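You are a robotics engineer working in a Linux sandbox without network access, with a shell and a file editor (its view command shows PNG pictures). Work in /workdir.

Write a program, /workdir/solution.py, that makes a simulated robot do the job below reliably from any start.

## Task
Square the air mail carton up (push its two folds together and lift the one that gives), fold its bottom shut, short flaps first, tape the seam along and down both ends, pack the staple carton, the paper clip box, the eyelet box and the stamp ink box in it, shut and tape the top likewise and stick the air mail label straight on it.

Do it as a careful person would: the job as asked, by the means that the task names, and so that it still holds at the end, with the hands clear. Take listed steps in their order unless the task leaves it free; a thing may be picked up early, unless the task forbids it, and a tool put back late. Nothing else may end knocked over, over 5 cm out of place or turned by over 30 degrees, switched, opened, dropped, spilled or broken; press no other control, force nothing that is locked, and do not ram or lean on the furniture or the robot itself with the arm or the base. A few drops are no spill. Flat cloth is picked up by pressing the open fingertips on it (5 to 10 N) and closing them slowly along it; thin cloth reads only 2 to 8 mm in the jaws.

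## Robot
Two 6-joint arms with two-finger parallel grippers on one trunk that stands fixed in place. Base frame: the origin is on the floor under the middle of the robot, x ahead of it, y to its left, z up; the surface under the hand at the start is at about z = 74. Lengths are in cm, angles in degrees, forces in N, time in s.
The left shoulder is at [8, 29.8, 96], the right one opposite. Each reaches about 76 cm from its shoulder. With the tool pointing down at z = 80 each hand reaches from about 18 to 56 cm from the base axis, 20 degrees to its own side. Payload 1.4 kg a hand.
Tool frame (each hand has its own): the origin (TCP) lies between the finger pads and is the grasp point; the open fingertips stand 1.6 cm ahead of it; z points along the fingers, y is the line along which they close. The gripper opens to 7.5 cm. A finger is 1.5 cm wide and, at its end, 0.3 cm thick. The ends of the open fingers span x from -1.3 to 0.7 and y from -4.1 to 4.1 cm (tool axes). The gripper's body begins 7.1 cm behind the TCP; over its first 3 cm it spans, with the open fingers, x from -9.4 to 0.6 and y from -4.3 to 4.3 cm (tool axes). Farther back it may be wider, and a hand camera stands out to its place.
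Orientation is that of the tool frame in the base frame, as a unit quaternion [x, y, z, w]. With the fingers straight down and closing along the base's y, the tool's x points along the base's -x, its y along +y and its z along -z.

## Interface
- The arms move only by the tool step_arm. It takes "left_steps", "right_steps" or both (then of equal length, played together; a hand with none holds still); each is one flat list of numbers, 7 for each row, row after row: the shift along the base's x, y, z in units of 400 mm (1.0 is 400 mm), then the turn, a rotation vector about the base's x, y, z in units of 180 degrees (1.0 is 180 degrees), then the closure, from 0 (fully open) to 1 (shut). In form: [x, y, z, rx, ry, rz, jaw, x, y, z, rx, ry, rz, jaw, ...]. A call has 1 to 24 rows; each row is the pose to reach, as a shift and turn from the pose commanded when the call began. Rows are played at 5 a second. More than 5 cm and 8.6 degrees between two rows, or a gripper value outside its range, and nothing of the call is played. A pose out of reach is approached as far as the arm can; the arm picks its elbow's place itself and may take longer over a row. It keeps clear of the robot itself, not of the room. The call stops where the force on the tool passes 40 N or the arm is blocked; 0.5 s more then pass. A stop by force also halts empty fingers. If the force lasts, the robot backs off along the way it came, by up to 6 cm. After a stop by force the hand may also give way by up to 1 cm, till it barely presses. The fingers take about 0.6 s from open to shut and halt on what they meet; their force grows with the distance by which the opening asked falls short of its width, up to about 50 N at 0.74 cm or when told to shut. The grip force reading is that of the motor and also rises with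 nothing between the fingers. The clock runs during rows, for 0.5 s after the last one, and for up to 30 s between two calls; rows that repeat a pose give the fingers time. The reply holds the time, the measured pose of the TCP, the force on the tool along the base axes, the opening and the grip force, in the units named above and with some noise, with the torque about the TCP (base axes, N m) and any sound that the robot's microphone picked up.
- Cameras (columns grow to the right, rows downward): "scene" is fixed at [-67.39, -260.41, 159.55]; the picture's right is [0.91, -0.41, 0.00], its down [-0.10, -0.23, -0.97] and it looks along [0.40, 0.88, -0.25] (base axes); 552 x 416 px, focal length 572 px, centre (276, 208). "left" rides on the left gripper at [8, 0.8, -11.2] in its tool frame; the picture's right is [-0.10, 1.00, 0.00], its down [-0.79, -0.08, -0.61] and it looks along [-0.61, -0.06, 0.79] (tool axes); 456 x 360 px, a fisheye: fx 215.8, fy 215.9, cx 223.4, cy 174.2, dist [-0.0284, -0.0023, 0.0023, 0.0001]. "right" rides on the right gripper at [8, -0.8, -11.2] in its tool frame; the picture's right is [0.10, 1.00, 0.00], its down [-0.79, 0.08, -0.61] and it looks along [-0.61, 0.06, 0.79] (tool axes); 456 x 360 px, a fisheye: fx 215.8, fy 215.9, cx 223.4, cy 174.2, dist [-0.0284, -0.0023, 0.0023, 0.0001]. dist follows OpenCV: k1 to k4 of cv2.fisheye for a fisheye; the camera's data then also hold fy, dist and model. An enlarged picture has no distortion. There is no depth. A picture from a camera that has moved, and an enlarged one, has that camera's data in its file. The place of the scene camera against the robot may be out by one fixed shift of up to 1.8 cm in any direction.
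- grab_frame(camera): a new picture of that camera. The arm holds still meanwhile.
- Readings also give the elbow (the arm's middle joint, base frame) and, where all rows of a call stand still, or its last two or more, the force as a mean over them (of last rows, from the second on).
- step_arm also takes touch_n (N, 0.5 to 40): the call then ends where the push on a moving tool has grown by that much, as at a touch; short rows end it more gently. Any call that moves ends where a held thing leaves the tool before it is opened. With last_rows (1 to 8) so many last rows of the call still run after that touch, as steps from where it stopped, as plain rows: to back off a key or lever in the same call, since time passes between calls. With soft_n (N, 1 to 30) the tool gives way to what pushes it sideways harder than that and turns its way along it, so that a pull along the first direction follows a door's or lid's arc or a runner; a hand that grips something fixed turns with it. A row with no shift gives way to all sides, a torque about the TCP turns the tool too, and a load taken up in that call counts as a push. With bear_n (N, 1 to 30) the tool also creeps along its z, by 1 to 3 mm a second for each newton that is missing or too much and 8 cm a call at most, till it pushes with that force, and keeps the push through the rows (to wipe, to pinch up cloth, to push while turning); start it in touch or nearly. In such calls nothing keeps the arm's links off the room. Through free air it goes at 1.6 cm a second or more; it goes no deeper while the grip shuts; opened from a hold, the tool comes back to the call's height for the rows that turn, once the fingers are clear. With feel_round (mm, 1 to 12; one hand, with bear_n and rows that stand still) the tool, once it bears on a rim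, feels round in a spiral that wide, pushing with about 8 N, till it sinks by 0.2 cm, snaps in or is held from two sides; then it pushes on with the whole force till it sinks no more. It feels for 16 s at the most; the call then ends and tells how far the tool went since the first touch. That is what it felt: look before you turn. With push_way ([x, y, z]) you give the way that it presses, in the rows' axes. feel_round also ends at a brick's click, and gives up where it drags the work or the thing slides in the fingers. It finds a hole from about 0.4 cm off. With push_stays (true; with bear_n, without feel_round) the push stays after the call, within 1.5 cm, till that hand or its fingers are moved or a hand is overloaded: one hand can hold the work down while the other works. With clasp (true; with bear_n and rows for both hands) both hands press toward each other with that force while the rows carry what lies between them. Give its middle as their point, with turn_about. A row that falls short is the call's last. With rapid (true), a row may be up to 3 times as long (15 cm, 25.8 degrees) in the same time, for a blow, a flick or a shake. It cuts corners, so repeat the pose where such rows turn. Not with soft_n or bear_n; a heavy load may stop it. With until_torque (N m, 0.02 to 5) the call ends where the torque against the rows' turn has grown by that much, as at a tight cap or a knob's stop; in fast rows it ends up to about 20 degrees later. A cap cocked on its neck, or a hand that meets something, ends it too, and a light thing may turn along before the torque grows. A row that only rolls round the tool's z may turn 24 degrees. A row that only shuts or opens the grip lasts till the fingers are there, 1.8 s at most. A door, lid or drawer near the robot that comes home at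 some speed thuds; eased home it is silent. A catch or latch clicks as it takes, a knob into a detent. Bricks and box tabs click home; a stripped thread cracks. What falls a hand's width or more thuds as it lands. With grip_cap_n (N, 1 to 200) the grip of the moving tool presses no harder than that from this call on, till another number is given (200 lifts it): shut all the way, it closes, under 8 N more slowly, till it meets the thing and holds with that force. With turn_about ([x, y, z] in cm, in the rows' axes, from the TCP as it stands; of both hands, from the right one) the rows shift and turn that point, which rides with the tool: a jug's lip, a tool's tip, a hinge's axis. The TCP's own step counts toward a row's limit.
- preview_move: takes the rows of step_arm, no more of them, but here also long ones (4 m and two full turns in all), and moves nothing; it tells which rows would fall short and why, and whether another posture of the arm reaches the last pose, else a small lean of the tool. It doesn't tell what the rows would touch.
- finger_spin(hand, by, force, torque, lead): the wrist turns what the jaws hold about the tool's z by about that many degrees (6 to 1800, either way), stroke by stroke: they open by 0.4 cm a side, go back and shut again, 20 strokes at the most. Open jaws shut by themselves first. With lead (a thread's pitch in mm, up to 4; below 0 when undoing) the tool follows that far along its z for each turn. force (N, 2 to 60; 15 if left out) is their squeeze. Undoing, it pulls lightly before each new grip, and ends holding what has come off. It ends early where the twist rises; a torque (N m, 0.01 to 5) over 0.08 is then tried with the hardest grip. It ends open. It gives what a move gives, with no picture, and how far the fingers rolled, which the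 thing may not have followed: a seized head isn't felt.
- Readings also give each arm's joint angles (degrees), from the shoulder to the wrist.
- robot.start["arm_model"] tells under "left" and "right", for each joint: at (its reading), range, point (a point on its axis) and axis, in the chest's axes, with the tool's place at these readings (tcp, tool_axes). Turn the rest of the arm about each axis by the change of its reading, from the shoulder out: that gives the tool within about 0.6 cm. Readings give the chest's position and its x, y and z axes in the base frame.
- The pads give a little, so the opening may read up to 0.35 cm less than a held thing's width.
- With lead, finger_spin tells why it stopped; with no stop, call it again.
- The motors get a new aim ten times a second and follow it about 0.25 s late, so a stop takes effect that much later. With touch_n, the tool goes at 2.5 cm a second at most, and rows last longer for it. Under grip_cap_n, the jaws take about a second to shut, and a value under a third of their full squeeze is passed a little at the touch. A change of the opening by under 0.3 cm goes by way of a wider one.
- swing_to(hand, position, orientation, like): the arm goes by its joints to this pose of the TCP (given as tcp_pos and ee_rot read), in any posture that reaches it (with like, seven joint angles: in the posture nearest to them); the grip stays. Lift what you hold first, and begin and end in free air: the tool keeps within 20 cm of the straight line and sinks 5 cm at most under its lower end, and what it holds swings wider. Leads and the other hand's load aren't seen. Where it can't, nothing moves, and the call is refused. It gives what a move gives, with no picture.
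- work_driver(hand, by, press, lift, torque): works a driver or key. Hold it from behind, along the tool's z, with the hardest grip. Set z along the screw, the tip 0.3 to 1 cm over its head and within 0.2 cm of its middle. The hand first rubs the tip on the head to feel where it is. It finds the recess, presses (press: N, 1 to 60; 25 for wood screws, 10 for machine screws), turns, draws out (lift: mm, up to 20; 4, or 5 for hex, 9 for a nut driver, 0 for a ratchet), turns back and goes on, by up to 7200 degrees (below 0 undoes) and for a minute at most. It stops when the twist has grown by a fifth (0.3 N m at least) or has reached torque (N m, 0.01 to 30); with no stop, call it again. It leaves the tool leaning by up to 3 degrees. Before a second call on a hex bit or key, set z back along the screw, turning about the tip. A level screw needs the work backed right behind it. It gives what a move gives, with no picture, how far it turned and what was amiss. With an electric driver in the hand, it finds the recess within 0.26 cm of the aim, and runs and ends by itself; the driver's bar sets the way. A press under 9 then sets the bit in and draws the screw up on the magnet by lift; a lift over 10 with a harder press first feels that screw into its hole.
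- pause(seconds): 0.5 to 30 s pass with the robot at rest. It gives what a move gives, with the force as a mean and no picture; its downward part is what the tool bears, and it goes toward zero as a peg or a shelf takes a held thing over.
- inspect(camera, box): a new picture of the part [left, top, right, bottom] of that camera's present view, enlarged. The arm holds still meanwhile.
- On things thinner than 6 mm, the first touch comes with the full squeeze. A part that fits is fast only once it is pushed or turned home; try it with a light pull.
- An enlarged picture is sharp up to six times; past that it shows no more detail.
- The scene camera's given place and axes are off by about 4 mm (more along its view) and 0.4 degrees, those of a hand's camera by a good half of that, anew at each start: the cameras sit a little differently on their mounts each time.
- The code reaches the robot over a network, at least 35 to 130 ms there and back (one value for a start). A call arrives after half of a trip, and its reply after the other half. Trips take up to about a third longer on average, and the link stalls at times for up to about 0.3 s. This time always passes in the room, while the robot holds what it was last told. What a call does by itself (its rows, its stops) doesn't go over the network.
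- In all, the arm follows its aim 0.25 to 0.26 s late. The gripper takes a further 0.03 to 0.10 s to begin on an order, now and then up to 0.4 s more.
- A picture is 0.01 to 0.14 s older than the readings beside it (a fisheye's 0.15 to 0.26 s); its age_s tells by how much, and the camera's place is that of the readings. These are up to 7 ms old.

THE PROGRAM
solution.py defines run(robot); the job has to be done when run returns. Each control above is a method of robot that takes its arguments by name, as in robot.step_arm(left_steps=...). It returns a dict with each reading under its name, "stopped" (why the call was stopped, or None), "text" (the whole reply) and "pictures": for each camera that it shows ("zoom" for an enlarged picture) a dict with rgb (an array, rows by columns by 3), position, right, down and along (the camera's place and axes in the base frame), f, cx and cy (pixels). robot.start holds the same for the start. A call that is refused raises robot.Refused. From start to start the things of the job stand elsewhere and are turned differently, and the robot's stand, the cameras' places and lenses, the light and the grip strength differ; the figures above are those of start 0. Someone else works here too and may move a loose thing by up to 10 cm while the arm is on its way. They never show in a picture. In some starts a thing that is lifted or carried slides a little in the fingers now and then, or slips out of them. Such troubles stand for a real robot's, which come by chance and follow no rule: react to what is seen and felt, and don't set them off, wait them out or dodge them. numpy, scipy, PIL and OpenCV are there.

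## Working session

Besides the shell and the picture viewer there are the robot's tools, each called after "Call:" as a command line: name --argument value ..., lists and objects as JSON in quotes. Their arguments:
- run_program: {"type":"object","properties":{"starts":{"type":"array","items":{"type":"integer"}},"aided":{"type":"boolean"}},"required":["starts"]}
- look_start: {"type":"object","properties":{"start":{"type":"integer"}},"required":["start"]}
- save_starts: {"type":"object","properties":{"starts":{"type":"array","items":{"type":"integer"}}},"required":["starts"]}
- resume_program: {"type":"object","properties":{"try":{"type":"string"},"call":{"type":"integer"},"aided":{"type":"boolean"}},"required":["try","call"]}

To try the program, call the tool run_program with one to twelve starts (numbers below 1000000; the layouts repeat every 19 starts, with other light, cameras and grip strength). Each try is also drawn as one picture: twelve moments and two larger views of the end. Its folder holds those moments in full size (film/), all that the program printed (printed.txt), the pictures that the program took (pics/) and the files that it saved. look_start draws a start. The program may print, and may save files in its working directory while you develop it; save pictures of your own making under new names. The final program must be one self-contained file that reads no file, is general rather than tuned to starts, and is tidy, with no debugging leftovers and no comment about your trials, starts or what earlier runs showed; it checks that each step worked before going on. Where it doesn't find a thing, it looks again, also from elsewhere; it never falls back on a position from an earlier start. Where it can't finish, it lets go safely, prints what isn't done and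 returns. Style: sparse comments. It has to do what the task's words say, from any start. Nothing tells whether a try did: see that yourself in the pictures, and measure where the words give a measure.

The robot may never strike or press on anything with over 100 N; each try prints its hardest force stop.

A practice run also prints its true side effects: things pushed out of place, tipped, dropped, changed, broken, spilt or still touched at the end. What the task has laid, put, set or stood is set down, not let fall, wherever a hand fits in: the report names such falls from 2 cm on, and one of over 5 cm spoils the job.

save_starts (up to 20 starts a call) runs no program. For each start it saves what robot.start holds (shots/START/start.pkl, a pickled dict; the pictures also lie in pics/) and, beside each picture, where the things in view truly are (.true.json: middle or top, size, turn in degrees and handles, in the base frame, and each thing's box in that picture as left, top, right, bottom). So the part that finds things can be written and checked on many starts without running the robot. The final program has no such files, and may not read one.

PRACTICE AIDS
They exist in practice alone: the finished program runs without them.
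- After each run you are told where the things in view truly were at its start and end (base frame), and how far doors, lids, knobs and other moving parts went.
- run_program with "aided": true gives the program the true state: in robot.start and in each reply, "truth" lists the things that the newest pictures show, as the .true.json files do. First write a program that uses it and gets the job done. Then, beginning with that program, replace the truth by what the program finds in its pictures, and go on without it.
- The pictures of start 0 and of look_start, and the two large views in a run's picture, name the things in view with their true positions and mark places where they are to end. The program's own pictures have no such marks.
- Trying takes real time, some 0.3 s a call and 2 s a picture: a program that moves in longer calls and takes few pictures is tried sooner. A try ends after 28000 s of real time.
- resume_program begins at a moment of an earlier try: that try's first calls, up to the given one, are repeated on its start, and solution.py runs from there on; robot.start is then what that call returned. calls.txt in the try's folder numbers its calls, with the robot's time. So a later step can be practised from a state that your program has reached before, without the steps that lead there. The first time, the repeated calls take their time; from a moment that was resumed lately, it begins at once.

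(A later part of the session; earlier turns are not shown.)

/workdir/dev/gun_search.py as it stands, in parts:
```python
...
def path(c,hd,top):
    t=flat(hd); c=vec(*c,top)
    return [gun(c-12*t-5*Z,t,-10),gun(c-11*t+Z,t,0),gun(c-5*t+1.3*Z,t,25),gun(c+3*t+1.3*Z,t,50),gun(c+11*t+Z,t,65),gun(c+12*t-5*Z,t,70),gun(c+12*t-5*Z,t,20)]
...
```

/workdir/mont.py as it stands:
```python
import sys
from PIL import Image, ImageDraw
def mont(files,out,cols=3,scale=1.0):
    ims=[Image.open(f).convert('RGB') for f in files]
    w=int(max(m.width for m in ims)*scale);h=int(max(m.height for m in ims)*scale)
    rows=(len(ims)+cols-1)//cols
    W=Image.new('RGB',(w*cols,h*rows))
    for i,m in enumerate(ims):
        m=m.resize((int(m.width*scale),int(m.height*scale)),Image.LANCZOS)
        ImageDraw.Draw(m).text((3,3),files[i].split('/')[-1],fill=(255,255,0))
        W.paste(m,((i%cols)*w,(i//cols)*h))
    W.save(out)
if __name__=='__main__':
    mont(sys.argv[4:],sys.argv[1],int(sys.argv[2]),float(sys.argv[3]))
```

```bash
cd /workdir && cat dev/lib1.py dev/lib2.py
```

```text
LENGTH, WIDTH, CARD, FLAP = 21.0, 14.0, 0.38, 7.0
FWD, REV, COM = Pose((-23, 3.3, -.7), down(0)), Pose((-19.3, 3.3, -.7), down(180)), vec(-12, 4.5, 0)

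def square(A, mid, g=.5, rest=4):
    R = {"left": rot(X, -40) @ down(), "right": rot(X, 40) @ down()}
    def at(h, y, z): return tip(vec(mid[0], mid[1] + SIDE[h] * y, z), R[h])
    def both(f, **o): return A.move(**{h: f(h) for h in HANDS}, **o)
    def here(h): return Pose(A.pose(h).p * vec(0, 1, 1) + A.want[h].p * X, R[h])
    both(lambda h: at(h, 20.5, 82), opening={"left": 0, "right": g})
    both(lambda h: (at(h, 20.5, 74.3), -4 * Z), speed=7, hold=1); state(A, "table")
    z = {h: A.tip(h)[2] for h in HANDS}
    both(lambda h: (at(h, 16.0, z[h]), vec(0, -SIDE[h] * 1.5, -3.5)), speed=4, hold=1); state(A, "slid")
    both(lambda h: (here(h), vec(0, -SIDE[h] * 7, -4)), speed=4, hold=1); state(A, "held")
    left, right = here("left"), here("right")
    A.move(left=(left, vec(0, -9, -7)), right=(right, vec(0, 10, -1)), speed=4, hold=1); state(A, "pre")
    left, right = here("left"), here("right")
    fold = left @ TIP * vec(1, 1, 0) + 74.4 * Z
    span = np.linalg.norm(A.tip("left") - A.tip("right"))
    def corner(a): return fold - LENGTH * Y + 14.2 * vec(0, -np.cos(np.radians(a)), np.sin(np.radians(a)))
    def push(a, force, off, way=None):
        return Pose(corner(a) + off, R["right"]), force * unit(fold - corner(a) if way is None else way)
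    off = right.p - corner(2)
    A.move(left=[(left, vec(0, -10, -7))], right=[push(a, f, off) for a, f in ((8, 13), (16, 15), (26, 15), (36, 14))], speed=4, hold=1)
    for force in (19, 23, 27, 0):
        shrunk = span - np.linalg.norm(A.tip("left") - A.tip("right")); state(A, "shrunk %.1f" % shrunk)
        if shrunk > 1.3 or not force: break
        A.move(left=(left, vec(0, -.7 * force, -9)), right=push(36, force, off), speed=4, hold=2)
    if A.robot.truth["left wall"]["now"] < 12: return False
    off = -R["right"][:, 2] * 1.2
    A.move(left=(left, vec(0, -6, -6)), right=push(45, 10, off), speed=4, opening={"right": 2.0}, hold=1); state(A, "fork")
    A.move(left=[(left, vec(0, -5, -5))], right=[push(a, 7, off) for a in (55, 65, 75, 85)] + [push(90, 11, off, vec(0, .45, -1))], speed=7); state(A, "90")
    A.go("left", [left.shifted(vec(0, 4, 1.5)), tip(fold + vec(0, 13, 10), rot(X, -25) @ down(0, 15))]); state(A, "left off")
    A.go("right", [push(a, 10, off, vec(0, .35, -1)) for a in np.linspace(95, 135, 6)], speed=6, hold=1); state(A, "135", ["right"])
    A.wait(rest)
    A.go("right", [push(a, 0, off) for a in np.linspace(130, 75, 6)], speed=8)
    A.shift("right", -R["right"][:, 2] * 3); state(A, "free", ["right"])
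    return True

def facing(h, hd, pitch, swing, roll):
    return rot(Z, hd) @ rot(Y, pitch) @ rot(Z, -SIDE[h] * swing) @ frame(X, -Z) @ rot(Z, SIDE[h] * roll)

def clasp_poses(mid, hd, pitch, swing=52, out=0):
    return {h: Pose(mid + SIDE[h] * (10.9 + out) * flat(hd + 90), facing(h, hd, pitch, swing, -90)) @ Pose((-.7, 0, -1.6)) for h in HANDS}

def clasp_way(A, keys, force, **o):
    return A.move(**{h: [(clasp_poses(*k)[h], -SIDE[h] * force * flat(k[1] + 90)) for k in keys] for h in HANDS}, **o)

def quarter(A, mid, hd, goal, tag, force=6, p0=30, span=90, top=89.8):
    P = clasp_poses(mid, hd, p0, out=3)
    log(tag, [round(margin(h, P[h])) for h in HANDS], [round(clearance(h, P[h]), 1) for h in HANDS])
    Q = clasp_poses(mid + 8 * Z, hd, p0 + 25, out=6)
    A.move(**{h: [Q[h], P[h]] for h in HANDS}, opening=7.5)
    clasp_way(A, [(mid, hd, p0)], force, speed=4, hold=1); state(A, "clasped"); snap(A, at=mid, size=60, name=tag + "clasped")
    keys = [(mid + (goal - mid) * vec(1, 1, 0) * t + (top - mid[2]) * min(2.2 * t + .15, 1) * Z, hd * (1 - t), p0 + span * t) for t in np.linspace(0, 1, 9)]
    log([round(min(margin(h, clasp_poses(*k)[h]) for h in HANDS)) for k in keys])
    clasp_way(A, keys, force, speed=8, spin=25, hold=1); state(A, "turned"); snap(A, at=goal, size=60, name=tag + "turned")
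    C = true_carton(A); log(C.p, C.R[:, 2], C.R[:, 0])
    clasp_way(A, [(goal - .5 * Z, 0, p0 + span)], force, speed=4, hold=1); state(A, "set")
    P, Q = clasp_poses(goal, 0, p0 + span), clasp_poses(goal, 0, p0 + span, out=4)
    A.move(**{h: [P[h], Q[h]] for h in HANDS}, speed=5); snap(A, at=goal, size=60, name=tag + "set")
    C = true_carton(A); log(C.p, C.R[:, 2], C.R[:, 0], angles(A))
    return C

def gun_at(p, hd, th):
    t = flat(hd)
    u = -(np.cos(np.radians(th)) * Z + np.sin(np.radians(th)) * t)
    v = -(np.cos(np.radians(th)) * t - np.sin(np.radians(th)) * Z)
    return Pose(p, np.column_stack([u, v, np.cross(u, v)]))

def by_joints(h, a, b, n=6):
    qa, qb = joints(h, a)[0], joints(h, b)[0]
    return [chain(h, qa + t * (qb - qa))[0] for t in np.linspace(0, 1, n + 1)[1:]]

def take_gun(A, G, grip):
    A.go("right", by_joints("right", A.want["right"], (G @ grip).shifted(12 * Z)), opening=5.5)
    A.go("right", G @ grip, speed=10, hold=1)
    A.grip("right", 0); state(A, "gripped", ["right"]); A.wait(1); state(A, "gripped", ["right"])
    A.load["right"] = (4.5 * Z, grip.inv() @ COM); A.point["right"] = grip.inv().p
    A.shift("right", 13 * Z, speed=8)

def put_gun(A, G, grip):
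    H = G @ grip
    A.go("right", by_joints("right", A.want["right"], H.shifted(13 * Z)), spin=30, speed=14); A.go("right", H, speed=8, hold=1)
    A.load["right"] = (0 * Z, TIP); A.point["right"] = TIP
    A.go("right", H); A.grip("right", 5.5); A.shift("right", 12 * Z)

def lid(A):
    t = A.robot.truth["inside"]
    return Pose(vec(*t["top"]) + .6 * Z, rot(Z, wrap(t["yaw"] - 90, 180) + 90))

def on_flap(L, hinge, inward, a, r, R, force=0, bias=0):
    c, s = np.cos(np.radians(a)), np.sin(np.radians(a))
    normal = c * (L.R @ inward) - s * Z
    return tip(L @ (hinge + r * (c * Z + s * inward)) - .5 * normal, R), force * normal - bias * Z

def fold_short(A, L):
    """L: middle of the rim, x along the seam to the left"""
    def short(h, a, force=0, swing=24):
        return on_flap(L, vec(SIDE[h] * 10.7, 0, -.4), -SIDE[h] * X, a, 5.3, facing(h, heading(L.R[:, 0]) - 90, 78 if swing > 30 else 88, swing, 90), force)
    A.move(**{h: by_joints(h, A.want[h], short(h, -25, 0, 42)[0].shifted(SIDE[h] * 4 * L.R[:, 0])) + [short(h, -25, 0, 42)] for h in HANDS}, opening=0)
    A.move(**{h: [short(h, a, 3, 42) for a in (0, 20, 45, 65, 90)] + [short(h, a, 3) for a in (105, 125, 146)] for h in HANDS}, speed=7); state(A, "short")
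    A.wait(12)
    A.move(**{h: [short(h, 120), short(h, 90), short(h, 55), short(h, 60, 0, 50)[0].shifted(9.5 * Z)] for h in HANDS}, speed=10)
    snap(A, at=L.p, size=50); state(A, "free")

def fold_long(A, L, T=50, off=2.5):
    hd = heading(L.R[:, 0]) - 90
    touch = {"left": vec(-5.2, 1.9, -2.5), "right": vec(.65, -2.3, -3.5)}
    def long(h, a, share=1.0):
        slope = np.interp(a, (0, 30, 50, 70, 85), (45, 50, 62, 78, 86))
        R = facing(h, hd, slope + 14, 55, 0) if h == "left" else facing(h, hd, 110 - slope, 55, 45)
        inward = -SIDE[h] * L.R[:, 1]
        edge = L @ (SIDE[h] * off, SIDE[h] * 7.2, .2) + 7.1 * (np.cos(np.radians(a)) * Z + np.sin(np.radians(a)) * inward)
        way = min(max(a + 8, 35), 90)
        force = share * T / 7.1 / np.cos(np.radians(way - max(a, 0))) * (np.cos(np.radians(way)) * inward - np.sin(np.radians(way)) * Z)
        return Pose(edge - R @ touch[h], R), force
    log([[round(margin(h, long(h, a)[0])) for h in HANDS] for a in (-15, 0, 45, 85)])
    A.move(**{h: [long(h, -10)[0].shifted(6.5 * Z), long(h, -10, 0)] for h in HANDS}, speed=12)
    A.point.update(touch)
    for arc in (((0, .3), (8, .8), (20, 1)), ((35, 1),), ((50, 1),), ((70, 1),), ((88, 1),)):
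        A.move(**{h: [long(h, *k) for k in arc] for h in HANDS}, speed=5, hold=1); state(A, "long %d" % arc[-1][0])
        if arc[-1][0] in (20, 50): snap(A, at=L.p, size=50, name="long")
    snap(A, at=L.p, size=50, name="long")
    
    A.wait(8)
    A.move(**{h: [long(h, 70, .4), long(h, 50, 0), long(h, 30, 0), long(h, 30)[0].shifted(5 * Z)] for h in HANDS}, speed=8)
    A.point.update({h: TIP for h in HANDS})
    snap(A, at=L.p, size=50, name="long_free"); state(A, "free")

ROOT = np.array([[x, y, -7] for x in (-9.4, .6) for y in (-3.7, 3.7)])
END = np.array([[x, y, 1.6] for x in (-1.3, .7) for y in (-.3, .3)])

def against(edge, inward, R, depth):
    """The pose in which the shut fingers, reaching so far below a level edge, just touch it or the wall under it."""
    lowest = END[np.argmin((END @ R.T)[:, 2])]
    share = np.clip((depth - ((END - lowest) @ R.T)[:, 2]) / np.maximum(((ROOT - END) @ R.T)[:, 2], .1), 0, 1)
    points = np.vstack([END, END + share[:, None] * (ROOT - END)]) @ R.T
    best = points[np.argmax(points @ inward)]
    return Pose(edge - vec(best[0], best[1], (R @ lowest)[2] + depth), R)

def spin(A, L, goal):
    ccw = wrap(heading(goal.R[:, 0]) - heading(L.R[:, 0])) > 0
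    def at(h, L, out=0):
        place, inward = (vec(7.5, -7.4 - out, 0), Y) if ccw else (vec(10.9 + out, -4.5, 0), -X)
        return against(L @ (SIDE[h] * place), SIDE[h] * L.R @ inward, facing(h, 0, 62, 25, 0), 3)
    way = [L.toward(goal, k) for k in np.linspace(0, 1, 7)]
    log([[round(margin(h, at(h, K))) for h in HANDS] for K in way], [round(margin(h, at(h, L, 2.5).shifted(10 * Z))) for h in HANDS])
    A.move(**{h: by_joints(h, A.want[h], at(h, L, 2.5).shifted(10 * Z)) + [at(h, L, 2.5)] for h in HANDS}, opening=0)
    A.move(**{h: [at(h, K) for K in way] for h in HANDS}, speed=7, hold=1); state(A, "spun")
    A.move(**{h: [at(h, goal, 2.5), at(h, goal, 2.5).shifted(10 * Z)] for h in HANDS}, speed=12)
    snap(A, at=L.p, size=50, name="spun")

def lean_to(yaw, lean, roll):
    return down(yaw + 180, lean) @ rot(Z, roll)

def hold_down(A, L, a=6.5):
    R = lean_to(heading(L.R[:, 0]), 42, 0)
    def at(z, f=0): return tip(L @ (a, 0, z), R), -f * Z
    A.go("left", by_joints("left", A.want["left"], at(9)[0]) + [at(4)], opening=7.5)
    A.go("left", at(2.6, 10), speed=4, hold=1); state(A, "touch", ["left"])
    A.go("left", at(1.6, 11), speed=4, hold=1, opening=5); state(A, "half", ["left"])
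    A.go("left", at(.8, 11), speed=4, hold=1, opening=3.2); state(A, "shut", ["left"])
    snap(A, at=L.p, size=50, name="held")

def held_gun(A, grip):
    """True hand-in-gun pose from the truth's centre, handle point and tilt."""
    t = A.robot.truth["blue tape gun"]
    G0 = A.pose("right") @ grip.inv()
    def G(x): return Pose(G0.p + x[:3], Rotation.from_rotvec(x[3:], degrees=True).as_matrix() @ G0.R)
    def res(x):
        g = G(x)
        return np.r_[g @ (-14.1, 5, 0) - t["centre"], g @ (-23.5, 3.3, 0) - t["handles"][0], .17 * (np.degrees(np.arccos(g.R[2, 2])) - t["tilt"]), .01 * x[3:]]
    x = least_squares(res, np.zeros(6)).x
    log("gun off", x[:3], x[3:])
    return G(x).inv() @ A.pose("right")
def herd(A, C, goal, force=3):
    """C: point on the carton's upright axis at the contact height, x along the seam."""
    def at(h, K, out=0, f=0):
        hd = heading(K.R[:, 0]); n = SIDE[h] * K.R[:, 0]
        if h == "left": pose = Pose(K.p + (np.interp(hd, (105, 143), (10.9, 11.7)) + out) * n, down(hd + 180, np.interp(hd, (105, 143), (42, 30)))) @ Pose((.5, 0, -1.6))
        else: pose = tip(K.p + (11.1 + out) * n, facing(h, hd - 90, 62, 14, 0))
        return pose, -f * n
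    way = [C.toward(goal, k) for k in np.linspace(0, 1, 7)]
    log([[round(margin(h, at(h, K)[0])) for h in HANDS] for K in way])
    A.move(**{h: by_joints(h, A.want[h], at(h, C, 3)[0].shifted(9 * Z)) + [at(h, C, 2.5)] for h in HANDS}, opening={"left": 7.5, "right": 0})
    A.move(**{h: [at(h, C), at(h, C, 0, force)] for h in HANDS}, speed=5, hold=1); state(A, "herd")
    A.move(**{h: [at(h, K, 0, force) for K in way] for h in HANDS}, speed=7, spin=25, hold=1); state(A, "herded")
    A.move(**{h: [at(h, goal), at(h, goal, 3), at(h, goal, 4)[0].shifted(9 * Z)] for h in HANDS}, speed=10)
    snap(A, at=goal.p, size=50, name="herded"); M = true_carton(A); log(M.p, heading(M.R[:, 0]), "goal", goal.p, heading(goal.R[:, 0]))

def turn_over(A, centre, hd, off, goal, tag, force=6, lift=89.5):
    def keys(t, dz=0):
        c = centre + (goal - centre) * t
        c[2] = np.interp(t, (0, .12, .35, .7, .9, 1), (centre[2], centre[2] + 2.5, lift, lift, max(goal[2] + 3, min(lift, goal[2] + 5)), goal[2] + .6)) + dz
        return c + rot(Z, hd * (1 - t)) @ rot(Y, 90 * t) @ off, hd * (1 - t), 30 + 90 * t
    P, Q = clasp_poses(*keys(0), out=3), clasp_poses(keys(0)[0] + 9 * Z, hd, 55, out=6)
    way = [keys(t) for t in np.linspace(0, 1, 11)]
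    log(tag, [round(margin(h, P[h])) for h in HANDS], [round(min(margin(h, clasp_poses(*k)[h]) for h in HANDS)) for k in way])
    if min(margin(h, P[h]) for h in HANDS) < 0: raise Failed
    A.move(**{h: by_joints(h, A.want[h], Q[h]) + [P[h]] for h in HANDS}, opening=7.5)
    clasp_way(A, way[:1], force, speed=4, hold=1); state(A, "clasped"); snap(A, at=centre, size=60, name=tag + "clasped")
    clasp_way(A, way, force, speed=8, spin=25, hold=1); state(A, "turned"); snap(A, at=goal, size=60, name=tag + "turned")
    C = true_carton(A); log(C.p, C.R[:, 2], C.R[:, 0])
    end = keys(1, -1.2)
    clasp_way(A, [end], force, speed=3, hold=1); state(A, "set")
    P, Q, U = clasp_poses(*keys(1, -.6)), clasp_poses(*keys(1), out=4), clasp_poses(end[0] + 12 * Z, 0, 80, out=6)
    A.move(**{h: [P[h], Q[h]] for h in HANDS}, speed=5)
    A.move(**U); snap(A, at=goal, size=60, name=tag + "set")
    C = true_carton(A); log(C.p, C.R[:, 2], C.R[:, 0], angles(A))
    return C

def seam(C): return wrap(heading(C.R[:, 0]) - 110, 180) + 110

SLOTS = {"staple carton": (1.6, 0, 0, 1.3), "stamp ink box": (-3.9, 0, -16, 1.0), "paper clip box": (1.6, 3.0, 3, .5), "eyelet box": (-3.9, 3.4, -16, .6)}

def shift_box(A, name, spot):
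    t = A.robot.truth[name]; l, w, hgt = t["size"]
    c = vec(*t["centre"][:2], 74)
    def grip(k, lean): return tip(vec(0, 0, .6), down(k, lean))
    k, lean = max(((k, lean) for k in (0, 180) for lean in (0, 15, 30)), key=lambda o: min(30 - .1 * o[1], *[margin("left", Pose(c + z * Z, rot(Z, t["yaw"])) @ grip(*o)) for z in (0, 7)]))
    H = Pose(c, rot(Z, t["yaw"])) @ grip(k, lean); G = Pose(spot, np.eye(3)) @ grip(0, lean)
    log(name, k, lean, margin("left", H), margin("left", G))
    A.go("left", by_joints("left", A.want["left"], H.shifted(7 * Z)), opening=7.5)
    A.go("left", H, speed=10, hold=1); A.grip("left", 0, grip_cap_n=20); state(A, "gripped", ["left"])
    A.go("left", [H.shifted(7 * Z), G.shifted(7 * Z)]); A.go("left", G, speed=8, hold=1); A.grip("left", 7.5, grip_cap_n=200); A.shift("left", 8 * Z); snap(A, "left")

def pack_box(A, name):
    y, z0, tilt, up = SLOTS[name]
    t = A.robot.truth[name]; l, w, hgt = t["size"]
    grip = tip(vec(0, 0, up), down(0, 0))
    B = max((Pose((*t["centre"][:2], 74), rot(Z, t["yaw"] + k)) for k in (0, 180)), key=lambda B: min(margin("left", B @ grip), margin("left", (B @ grip).shifted(10 * Z))))
    H = B @ grip; log(name, t["size"], round(margin("left", H)))
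    A.go("left", by_joints("left", A.want["left"], H.shifted(7 * Z)), opening=7.5)
    A.go("left", H, speed=10, hold=1); A.grip("left", 0, grip_cap_n=20); state(A, "gripped", ["left"])
    A.load["left"] = (1 * Z, TIP)
    C = true_carton(A); L = Pose((*C.p[:2], 74.8), rot(Z, seam(C)))
    def at(y, z, tilt): return Pose(L @ (0, y, z), L.R @ rot(X, tilt) @ rot(Z, 180)) @ grip
    high = at(0, 20, 0).turned(Y, -18); mid = at(0, 13, 0)
    log([round(margin("left", P)) for P in (high, mid, at(0, 6, 0), at(y, .5, tilt))])
    A.go("left", [H.shifted(4 * Z)] + by_joints("left", H.shifted(4 * Z), high.shifted(20 * Y - 3 * X)) + [high], hold=1); snap(A, "left", name="above")
    A.go("left", [mid, at(0, z0 + 6, 0), at(y, z0 + 4, tilt), at(y, z0 + .4, tilt)], speed=8, hold=1); state(A, "down", ["left"]); snap(A, "left", name="in")
    log(A.robot.truth[name]["centre"], L @ (-.3, y, z0 + hgt / 2))
    A.load["left"] = (0 * Z, TIP)
    A.grip("left", w + .7, grip_cap_n=200)
    A.go("left", [at(y * .9, z0 + 3.5, tilt), at(0, z0 + 7, 0), mid, high], speed=10); snap(A, "left", name="after")
    C2 = true_carton(A); t = A.robot.truth[name]; log("box", L.inv() @ t["centre"], t["yaw"], t.get("tilt"), "carton", C2.p - C.p, seam(C2) - seam(C))
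    A.go("left", high.shifted(20 * Y - 3 * X))

def rim(A):
    snap(A); C = true_carton(A)
    return Pose(C.p + 5.1 * Z, rot(Z, seam(C)))
```

```bash
cd /workdir && for f in e14 e15 e17 e19 e20 e21; do echo "#### $f"; cat dev/$f.py; done; cat tools_truth.py show.sh mk.sh dev/fake.py
```

```text
#### e14
def true_flat(A):
    t = A.robot.truth["inside"]; y = t["yaw"]
    return Pose(vec(*t["top"][:2], 74) + 4.5 * flat(y + 90) + 7 * flat(y), rot(Z, y))

def run(robot):
    A = begin(robot)
    if START == 4:
        c = SCENE[0]; p = vec(38, -25, 100); view = heading(p - c["position"]); log(view, c["position"], c["f"])
        out = []
        for yaw, w in ((view - 90, 0), (view, 0), (view, 7.5)):
            A.go("right", Pose(p, down(yaw)), opening=w, hold=3)
            pic = snap(A, at=p + 6 * Z, size=32, name="finger"); out.append((pic, pack(A.pose("right"))))
        pickle.dump(out, open("finger.pkl", "wb"))
        return
    F = true_flat(A); log(F.p, heading(F.R[:, 0]))
    goal = Pose((44, 7, 74), rot(Z, -90))
    turn = wrap(-90 - heading(F.R[:, 0]))
    arm = F.R.T @ flat(90 - turn / 2) * 10.5
    N = {3: 4, 22: 7}[START]
    def at(h, K, z, f=0): return tip(K @ (SIDE[h] * arm) + z * Z, facing(h, 0, 75, 15, 0)), -f * Z
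    A.move(**{h: [at(h, F, 14), at(h, F, 3)] for h in HANDS}, opening=0)
    A.move(**{h: [at(h, F, .9), at(h, F, .9, N)] for h in HANDS}, speed=5, hold=1); state(A, "on")
    A.move(**{h: [at(h, F.toward(goal, k), .9, N) for k in np.linspace(0, 1, 7)] for h in HANDS}, speed=6, hold=1); state(A, "dragged")
    A.move(**{h: [at(h, goal, .9), at(h, goal, 12)] for h in HANDS}, speed=10)
    snap(A, at=goal.p, size=70, name="dragged"); F = true_flat(A); log(F.p, heading(F.R[:, 0]))
#### e15
def run(robot):
    A = begin(robot)
    restore(A, "/workdir/runs/029_start42/cp_q3.pkl")
    A.move(**{h: [A.want[h].shifted(6 * Z), A.want[h].shifted(vec(0, SIDE[h] * 3, 14)).turned(Y, -35)] for h in HANDS}); snap(A)
    C = true_carton(A)
    herd(A, Pose(C.p + 2 * Z, rot(Z, seam(C))), Pose((40, 4, 88), rot(Z, 150)))
    C = true_carton(A)
    herd(A, Pose(C.p + 2 * Z, rot(Z, seam(C))), Pose((42, 2, 88), rot(Z, 90)))
    C = true_carton(A)
    C = turn_over(A, C.p, seam(C) - 90, vec(-2.5, 0, 0), vec(42, 2, 81.4), "q2")
    checkpoint(A, "q2")
    C = turn_over(A, C.p, seam(C) - 90, vec(-3, 0, 2.5), vec(41, 2, 79.8), "q3", lift=85)
    checkpoint(A, "q3")
    snap(A, at=(70, 5, 85), size=45, name="poster")
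#### e17
def true_label(A):
    t = A.robot.truth["air mail label"]
    return Pose(vec(*t["centre"]), rot(Z, t["yaw"] + 90))

def label_test(A):
    k = START // 19
    S = true_label(A); log(A.robot.truth["air mail label"])
    pitch, skew = [(32, 0), (20, -30), (8, 0)][k % 3]
    def grip(roll): return Pose((-4.0, 0, 0), rot(Z, skew) @ rot(Y, pitch) @ frame(X, -Z) @ rot(Z, roll)) @ Pose((0, 0, -1.6))
    G = max((grip(r) for r in (-90, 90)), key=lambda g: margin("right", S @ g)); H = S @ G
    back = H.shifted(-5 * flat(heading(H.R[:, 2])))
    log("margins", margin("right", H), margin("right", back), joints("right", H)[0])
    A.go("right", by_joints("right", A.want["right"], back.shifted(9 * Z)) + [back], opening=3, hold=1); snap(A, "right", name="a")
    A.go("right", H, speed=5, hold=1); state(A, "at", ["right"]); snap(A, at=S.p, size=30, name="b")
    A.grip("right", 0); state(A, "pinch", ["right"]); snap(A, at=S.p, size=30, name="c")
    A.go("right", H.shifted(-3 * S.R[:, 0] + 1.5 * Z), speed=3, hold=1); state(A, "pull", ["right"]); snap(A, at=S.p, size=30, name="d")
    A.go("right", H.shifted(-5 * S.R[:, 0] + 9 * Z), speed=6, hold=1); state(A, "up", ["right"]); snap(A, at=S.p + 5 * Z, size=30, name="e"); snap(A, "right", name="f")
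    log(A.robot.truth["air mail label"], A.robot.truth.get("label feeder"))
    checkpoint(A, "label", G=G)

def run(robot):
    A = begin(robot)
    if robot.start["time_s"] < 1: return label_test(A)
    restore(A, "/workdir/runs/032_start42/cp_q3.pkl")
    A.move(**{h: [A.want[h].shifted(3 * Z)] + by_joints(h, A.want[h].shifted(3 * Z), tip(vec(35, SIDE[h] * 30, 98), down())) for h in HANDS}); snap(A)
    for name in SLOTS:
        snap(A)
        if A.robot.truth[name]["centre"][0] > 48: shift_box(A, name, vec(37, 32, 74))
        snap(A); pack_box(A, name)
    checkpoint(A, "packed")
    fold_short(A, rim(A))
    checkpoint(A, "short")
    fold_long(A, rim(A))
    checkpoint(A, "long")
#### e19
def lid(A): return rim(A)

def tape(A, depth=6.6):
    hold_down(A, rim(A))
    take_gun(A, true_gun(A), REV)
    L = rim(A); hd = heading(L.R[:, 0]); t = L.R[:, 0]; grip = REV; log("L", L.p, hd)
    def at(a, b, th): return gun_at(L @ (a, 0, b), hd, th) @ grip
    log([round(margin("right", at(*k))) for k in ((-15, 3, 5), (-15, -5, 0), (-12, 1.5, 0), (10, 1.5, 15), (12.3, -6, 45))])
    A.go("right", by_joints("right", A.want["right"], at(-15, 5, 5), 8), spin=30, speed=14, hold=1); state(A, "over")
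    snap(A, at=L.p + 8 * Z, size=60, name="over")
    grip = held_gun(A, grip); A.point["right"] = grip.inv().p; A.load["right"] = (4.5 * Z, grip.inv() @ COM)
    A.go("right", [at(-14.5, 3, 0), at(-14.5, -4, 0)], hold=1)
    N = 6
    A.go("right", (at(-12.2, -4, 0), N * t), speed=3, hold=2); state(A, "wall"); snap(A, at=L.p, size=45, name="wall")
    A.go("right", [(at(-12.2, -.5, 0), N * t), (at(-12.2, .5, 0), 2 * t), at(-12.4, 3, 0), at(-9.5, 3.5, 5)], speed=3, hold=1); state(A, "above")
    A.go("right", [at(-9.5, 1.7, 8), (at(-9.5, 1.7, 8), -N * Z), (at(-2, 1.7, 10), -N * Z)], speed=3, hold=1); state(A, "top")
    snap(A, at=L.p, size=40, name="top")
    A.go("left", [A.want["left"], A.want["left"].shifted(5 * Z)], speed=5); state(A, "off")
    R = lean_to(hd - 60, 45, -90)
    A.go("left", [tip(L @ (7, -5.6, 4), R), tip(L @ (6, -5.6, 3), R)], opening=0)
    A.go("left", [tip(L @ (6, -5.6, .6), R), (tip(L @ (6, -5.6, .6), R), -10 * Z)], speed=4, hold=1); state(A, "pinned")
    A.go("right", [(at(9.5, 1.7, 15), -N * Z)], speed=4, hold=1); state(A, "end"); snap(A, at=L.p, size=40, name="end")
    A.go("right", [at(10.5, 1.9, 18), at(13, 1.9, 24), at(13, -1.5, 42), (at(12.2, -1.5, 44), -N * t)], speed=4, spin=15, hold=1); state(A, "round")
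    A.go("right", [(at(12.2, -depth, 44), -N * t)], speed=3, hold=1); state(A, "down"); snap(A, at=L @ (10, 0, 0), size=30, name="down")
    checkpoint(A, "down", grip=grip, L=L)
    for b, th in ((0, 39), (0, 35), (0, 31), (.8, 31), (1.6, 29), (2.4, 27)):
        A.go("right", [(at(12.2, b - depth, th), -4 * t)], speed=5, spin=15, hold=1); state(A, "th%d" % th, ["right"])
        if "snap" in A.last["text"]: break
    A.go("right", [at(15, -6, 40), at(16, 4, 20), at(5, 7, 10)], speed=8); state(A, "away")
    A.go("left", [A.want["left"], A.want["left"].shifted(6 * Z)], speed=8)
    A.go("right", at(-15, 7, 5))
    put_gun(A, Pose(vec(36, -35, 76.9) + rot(Z, 52) @ vec(10.8, -5.75, 0), rot(Z, 52)), grip)

def run(robot):
    A = begin(robot)
    restore(A, "/workdir/runs/035_start42/cp_long.pkl")
    L = rim(A)
    herd(A, L.shifted(-3.2 * Z), Pose((41, 3, L.p[2] - 3.2), rot(Z, 146)), 8)
    checkpoint(A, "herded")
    tape(A)
    L = rim(A)
    herd(A, L.shifted(-3.2 * Z), Pose((42, 4, L.p[2] - 3.2), rot(Z, 85)), 8)
    checkpoint(A, "taped")
    snap(A); G = true_gun(A)
    A.go("right", by_joints("right", A.want["right"], (G @ FWD).shifted(12 * Z)), opening=5.5)
    take_gun(A, G, FWD)
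    R = rot(Z, 12)
    put_gun(A, Pose(vec(31.6, -24.8, 76.9) - R @ vec(-23, 3.3, 0), R), FWD)
    snap(A, at=(42, -20, 80), size=60, name="back")
    checkpoint(A, "gunback")
    lay_label(A)

def true_label(A):
    t = A.robot.truth["air mail label"]
    return Pose(vec(*t["centre"]), rot(Z, t["yaw"] + 90))

def lay_label(A):
    S = true_label(A)
    pitch, skew = 20, -30
    def grip(roll): return Pose((-4.3, 0, 0), rot(Z, skew) @ rot(Y, pitch) @ frame(X, -Z) @ rot(Z, roll)) @ Pose((0, 0, -1.6))
    L = rim(A); T = Pose(L @ (0, -2.9, .6), L.R)
    G = max((grip(r) for r in (-90, 90)), key=lambda g: min(margin("right", S @ g), margin("right", T @ g))); H = S @ G
    back = H.shifted(-5 * flat(heading(H.R[:, 2])))
    log("margins", margin("right", H), margin("right", back), margin("right", T @ G), joints("right", T @ G)[0])
    A.go("right", by_joints("right", A.want["right"], back.shifted(9 * Z)) + [back], opening=3, hold=1)
    A.go("right", H, speed=5, hold=1); state(A, "at", ["right"])
    A.grip("right", 0); state(A, "pinch", ["right"])
    A.go("right", H.shifted(-3 * S.R[:, 0] + 1.5 * Z), speed=3, hold=1)
    A.go("right", H.shifted(-5 * S.R[:, 0] + 14 * Z), speed=6, hold=1)
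    far = T @ (5.7, 0, 0)
    def at(a, up=0): return (T @ G).turned(T.R[:, 1], a, far).shifted(up * Z)
    log([round(margin("right", at(*k))) for k in ((10, 8), (20, 3), (10, 0), (3, 0))])
    A.go("right", by_joints("right", A.want["right"], at(0, 10)), hold=1); snap(A, at=T.p + 3 * Z, size=35, name="hang"); snap(A, "right", name="hang")
    log(A.robot.truth["air mail label"], T.p)
    checkpoint(A, "hang", G=G, T=T)
#### e20
def lab(A, tag):
    t = A.robot.truth["air mail label"]; log(tag, t["centre"], t["yaw"] + 90, t["tilt"], t["foot_top_z"])

def run(robot):
    A = begin(robot)
    x = restore(A, "/workdir/runs/040_start42/cp_hang.pkl"); G, T = x["G"], x["T"]
    hd = heading(T.R[:, 0]); log(T.p, hd)
    H = (T @ G).turned(Z, 5, T @ (-4.3, 0, 0))
    def at(a): return H.shifted(T.R @ vec(10 - 10 * np.cos(np.radians(a)), 0, 10 * np.sin(np.radians(a))))
    R = lean_to(hd, 35, 0)
    def pad(x, y, z, f=0): return tip(T @ (x, y, z), R), -f * Z
    log(margin("left", pad(4, 0, 0)[0]), margin("left", pad(-5, 0, 0)[0]))
    A.go("left", tip(T @ (12, 0, 9), R), opening=3.5)
    A.go("right", at(55), speed=5, hold=1); snap(A, "left", name="l"); lab(A, "55")
    A.go("right", [at(a) for a in (45, 35, 25)], speed=3, hold=1); snap(A, "left", name="l"); lab(A, "25")
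    A.go("right", [at(a) for a in (15, 6)], speed=3, hold=1); snap(A, "left", name="l"); lab(A, "6"); state(A)
    A.go("left", [pad(4.5, 0, 2), pad(4.5, 0, 0), pad(4.5, 0, 0, 6)], speed=5, hold=1)
    A.go("left", [pad(0, 0, 0, 6)], speed=3, hold=1); snap(A, "left", name="l"); lab(A, "pressed"); state(A); snap(A, "right", name="r")
    checkpoint(A, "pressed", G=G, T=T)
    A.shift("right", .5 * Z, opening=1.4, hold=2); snap(A, "right", name="r"); state(A)
    A.shift("right", -3.5 * T.R[:, 0], speed=2, hold=1); snap(A, "right", name="r"); lab(A, "out"); state(A)
    A.shift("right", -6 * T.R[:, 0] + 4 * Z, speed=8); snap(A, at=T.p, size=30, name="s")
    A.go("left", [pad(-5.2, 0, 0, 6)], speed=3, hold=1)
    A.go("left", [pad(-5.2, 0, 0), pad(-5.2, 0, 2), pad(12, 0, 9)], speed=10); snap(A, at=T.p, size=30, name="s"); snap(A, "left", name="l"); lab(A, "wiped")
    A.go("left", tip(T @ (24, 3, -2), lean_to(hd, 50, 0)), opening=7.5, hold=1); snap(A, "left", name="end")
#### e21
def keep(A, camera, tag):
    r = A.robot.grab_frame(camera=camera); pic = dict(r["pictures"][camera]); rgb = pic.pop("rgb")
    d = dict(tag=tag, camera=camera, pic=pic, png=cv2.imencode(".png", rgb)[1], truth=dict(A.robot.truth), fresh=list(A.robot.fresh), read={k: v for k, v in r.items() if k.startswith(("left", "right"))})
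    pickle.dump(d, open("v_%03d.pkl" % A.robot.n, "wb"))

def run(robot):
    A = begin(robot); STRICT[0] = False
    rng = np.random.default_rng(START)
    def safe(h, a, b):
        other = [o for o in HANDS if o != h][0]; OB = arm_balls(other, A.want[other], 7.5)
        for P in by_joints(h, a, b, 8):
            B = arm_balls(h, P, 0)
            if margin(h, P) < 8 or (B[:, 2] - B[:, 3]).min() < 85 or BEAM.apart(B[6:]) < 3 or apart(B, OB) < 4 or ((B[:, 0] + B[:, 3]) - .55 * (B[:, 2] - 74)).max() > 42 or B[:, 1].max() > 55: return False
        return True
    home = {h: Pose((28, SIDE[h] * 36, 102), down(0, 8)) for h in HANDS}
    A.move(**{h: by_joints(h, A.want[h], home[h]) for h in HANDS}, opening=0, hold=2)
    for c in ("scene", *HANDS): keep(A, c, "home")
    for tag, p, yaw, lean in (("out", (38, 34, 107), 0, 38), ("in", (31, 19.5, 105), 52, 38)):
        A.move(**{h: by_joints(h, A.want[h], Pose(vec(*p) * (1, SIDE[h], 1), down(-SIDE[h] * yaw, lean))) for h in HANDS}, hold=2)
        for c in ("scene", *HANDS): keep(A, c, tag)
    A.move(**{h: by_joints(h, A.want[h], home[h]) for h in HANDS}, hold=2)
    for h in HANDS:
        keep(A, h, "home"); done = 0
        for _ in range(6000):
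            P = Pose((rng.uniform(26, 46), SIDE[h] * rng.uniform(-5, 42), rng.uniform(87, 102)), facing(h, rng.uniform(-30, 20) * SIDE[h], rng.uniform(15, 115), rng.uniform(-20, 60), rng.choice((-90, 0, 90)) + rng.uniform(-15, 15)))
            d = P.inv() @ vec(44, 5 * SIDE[h], 74) - (8, 0, -11.2); a = np.degrees(np.arctan2(-d[0], d[2])); b = abs(np.degrees(np.arcsin(d[1] / np.linalg.norm(d))))
            if not (5 < a < 30 and b < 30 or 5 < a < 55 and 25 < b < 42) or margin(h, P) < 15 or not safe(h, A.want[h], P) or not safe(h, P, home[h]): continue
            A.go(h, by_joints(h, A.want[h], P), hold=2); keep(A, h, "cal"); done += 1
            if done == 16: break
        A.go(h, by_joints(h, A.want[h], home[h]), hold=2); keep(A, h, "home"); log(h, done)
import json,pickle,sys
def things(s):
    out={}
    for c in ['scene','left','right']:
        for t in json.load(open(f'/workdir/shots/{s}/pics/000_{c}.true.json'))['things']:
            out.setdefault(t['name'],t)
    return out
if __name__=='__main__':
    for s in range(19):
        T=things(s); st=pickle.load(open(f'/workdir/shots/{s}/start.pkl','rb'))
        print('---',s,st['left_tcp_pos'],st['right_tcp_pos'],st['chest position'],st['pictures']['scene']['position'])
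        for n,t in T.items():
            if 'flap' in n or 'wall' in n: continue
            print('  ',n,t.get('centre',t.get('top')),t.get('size'),t.get('yaw'),t.get('handles',''))
#!/bin/bash
# show.sh [cols] [scale] : log and montage of the newest run
cd /workdir; d=$(ls -d runs/* | tail -1); echo $d; cut -c1-260 $d/log.txt; python3 mont.py pics/m.png ${1:-3} ${2:-0.8} $d/s_*.png
#!/bin/bash
# usage: mk.sh files...  -> solution.py = src/[a-y]*.py + dev aids + the files
cd /workdir; cat src/[a-y]*.py src/z_dev.py "$@" > solution.py; python3 -m py_compile solution.py && echo built
"""Dry run of solution.py against a perfect-tracking fake robot (catches coding errors)."""
import sys,os,pickle,json,runpy,numpy as np
from scipy.spatial.transform import Rotation as Ro
sys.path.insert(0,'/workdir')
from tools_truth import things
S=int(sys.argv[1]); d='/tmp/fake_start%d'%S; os.makedirs(d,exist_ok=True); os.chdir(d); open('log.txt','w')
class R:
    class Refused(Exception): pass
    def __init__(s):
        s.start=pickle.load(open('/workdir/shots/%d/start.pkl'%(S%19),'rb')); s.truth=list(things(S%19).values())
        for t in s.truth:
            if t['name'].endswith('left wall'): t['now']=90
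        s.start['truth']=s.truth; s.s=dict(s.start); s.s['text']=''; s.s['stopped']=None
    def step_arm(s,**k):
        n=0
        for h in('left','right'):
            if h+'_steps' in k:
                r=np.array(k[h+'_steps']).reshape(-1,7); n=len(r); assert n<=24
                s.s[h+'_tcp_pos']=list(np.array(s.s[h+'_tcp_pos'])+40*r[-1,:3]); s.s[h+'_ee_rot']=list((Ro.from_rotvec(r[-1,3:6]*np.pi)*Ro.from_quat(s.s[h+'_ee_rot'])).as_quat())
                s.s[h+'_gripper_width']=max(7.5*(1-r[-1,6]),2.2)
        s.s['time_s']+=n/5+.6
        return dict(s.s)
    def pause(s,seconds): s.s['time_s']+=seconds; return dict(s.s)
    def grab_frame(s,camera): return dict(s.s)
    def inspect(s,camera,box): return dict(s.s,pictures={'zoom':s.start['pictures']['scene']})
runpy.run_path('/workdir/solution.py')['run'](R())
print(open('log.txt').read()[-int(sys.argv[2]):] if len(sys.argv)>2 else 'ok')
```

```bash
cd /workdir && cat > dev/calib_load.py <<'E'
import pickle,glob,cv2,numpy as np
def load(s,run='042'):
    out=[]
    for f in sorted(glob.glob(f'/workdir/runs/{run}_start{s}/v_*.pkl')):
        d=pickle.load(open(f,'rb')); d['pic']['rgb']=cv2.imdecode(d['png'],1); d['file']=f; out.append(d)
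    return out
E
python3 - <<'E'
import sys; sys.path.insert(0,'/workdir/dev')
from calib_load import *
rows=[]
for s in (4,6,9,42):
    D=load(s)
    ims=[d['pic']['rgb'][:,:,::-1] for d in D if d['tag'] in('home','out','in') and d['camera']!='scene'][:4]
    rows.append(np.hstack(ims))
cv2.imwrite('/workdir/pics/m.png',np.vstack(rows))
print([(d['tag'],d['camera']) for d in D][:12]); print({k:v for k,v in D[1]['pic'].items() if k!='rgb'})
import json
for n,t in D[1]['truth'].items(): print(n,t)
E
```

```text
[('home', 'scene'), ('home', 'left'), ('home', 'right'), ('out', 'scene'), ('out', 'left'), ('out', 'right'), ('in', 'scene'), ('in', 'left'), ('in', 'right'), ('home', 'left'), ('cal', 'left'), ('cal', 'left')]
{'position': array([ 18.77,  36.73, 111.53]), 'right': array([0.0968, 0.9952, 0.0113]), 'down': array([ 0.7063, -0.0766,  0.7038]), 'along': array([ 0.7013, -0.0601, -0.7103]), 'f': 215.8, 'cx': 223.4, 'cy': 174.2, 'fy': 215.9, 'dist': array([-0.0284, -0.0023,  0.0023,  0.0001]), 'model': 'fisheye', 'age_s': 0.182}
staple carton {'name': 'staple carton', 'centre': [28.8, 49.4, 75.5], 'size': [7.5, 4.5, 3.0], 'yaw': -51.0, 'tilt': 0, 'foot_top_z': [74.0, 77.0]}
inside {'name': 'air mail carton inside', 'top': [35.5, 17.0, 81.3], 'size': [19.8, 12.8], 'yaw': -90.0}
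paper clip box {'name': 'paper clip box', 'centre': [38.0, 52.9, 75.2], 'size': [7.0, 5.0, 2.4], 'yaw': 113.0, 'tilt': 0, 'foot_top_z': [74.0, 76.4]}
eyelet box {'name': 'eyelet box', 'centre': [51.8, 34.5, 75.4], 'size': [5.5, 4.0, 2.8], 'yaw': 41.0, 'tilt': 0, 'foot_top_z': [74.0, 76.8]}
stamp ink box {'name': 'stamp ink box', 'centre': [52.1, 46.6, 75.7], 'size': [8.5, 3.4, 3.4], 'yaw': -137.0, 'tilt': 0, 'foot_top_z': [74.0, 77.4]}
air mail label {'name': 'air mail label', 'centre': [53.5, -35.0, 81.5], 'size': [7.6, 11.4, 0.0], 'yaw': -90.0, 'tilt': 0, 'foot_top_z': [81.4, 81.6]}
back bottom flap {'name': 'air mail carton back bottom flap', 'centre': [31.4, 3.0, 75.1], 'handles': [[28.6, -0.4, 75.1]], 'moves': 'turns', 'axis': [0.0, -1.0, 0.0], 'pivot': [34.9, 3.0, 75.1], 'now': 0.0, 'shut_open': [90.0, 0.0]}
right bottom flap {'name': 'air mail carton right bottom flap', 'centre': [31.8, -0.5, 74.4], 'handles': [[29.0, 1.7, 74.3]], 'moves': 'turns', 'axis': [0.0, 1.0, -0.03], 'pivot': [35.3, -0.5, 74.4], 'now': -0.0, 'shut_open': [90.0, 0.0]}
back wall {'name': 'air mail carton back wall', 'centre': [40.0, 3.0, 75.1], 'moves': 'turns', 'axis': [-1.0, 0.0, 0.0], 'pivot': [40.0, -7.5, 74.9], 'now': 178.0, 'shut_open': [90.0, 0.0]}
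left bottom flap {'name': 'air mail carton left bottom flap', 'centre': [31.8, 20.5, 74.8], 'handles': [[29.0, 18.3, 74.9]], 'moves': 'turns', 'axis': [0.0, -1.0, 0.03], 'pivot': [35.3, 20.5, 74.8], 'now': 0.0, 'shut_open': [90.0, 0.0]}
right wall {'name': 'air mail carton right wall', 'centre': [40.0, -0.5, 74.4], 'moves': 'turns', 'axis': [-1.0, 0.0, 0.0], 'pivot': [40.0, 6.5, 74.3], 'now': 2.0, 'shut_open': [90.0, 0.0]}
left wall {'name': 'air mail carton left wall', 'centre': [40.0, 20.5, 74.8], 'moves': 'turns', 'axis': [-1.0, 0.0, 0.0], 'pivot': [40.0, 13.5, 74.9], 'now': 2.0, 'shut_open': [90.0, 0.0]}
front bottom flap {'name': 'air mail carton front bottom flap', 'centre': [31.4, 17.0, 74.2], 'handles': [[28.6, 20.4, 74.2]], 'moves': 'turns', 'axis': [0.0, 1.0, 0.0], 'pivot': [34.9, 17.0, 74.2], 'now': 0.0, 'shut_open': [90.0, 0.0]}
left top flap {'name': 'air mail carton left top flap', 'centre': [48.2, 20.5, 74.8], 'handles': [[51.0, 20.5, 74.8]], 'moves': 'turns', 'axis': [0.0, 1.0, -0.03], 'pivot': [44.7, 20.5, 74.8], 'now': 0.0, 'shut_open': [90.0, 0.0]}
back top flap {'name': 'air mail carton back top flap', 'centre': [48.6, 3.0, 75.1], 'handles': [[51.4, 3.0, 75.1]], 'moves': 'turns', 'axis': [0.0, 1.0, 0.0], 'pivot': [45.1, 3.0, 75.1], 'now': 0.0, 'shut_open': [90.0, 0.0]}
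blue tape gun {'name': 'blue tape gun', 'centre': [39.9, -21.6, 76.9], 'size': [30.7, 12.5, 5.8], 'yaw': 10.0, 'tilt': 0, 'foot_top_z': [74.0, 79.8], 'handles': [[31.0, -24.9, 76.9]]}
label feeder {'name': 'label feeder', 'centre': [56.1, -35.0, 77.7], 'size': [12.0, 11.8, 7.5], 'yaw': -90.0, 'tilt': 0, 'foot_top_z': [74.0, 81.5]}
```

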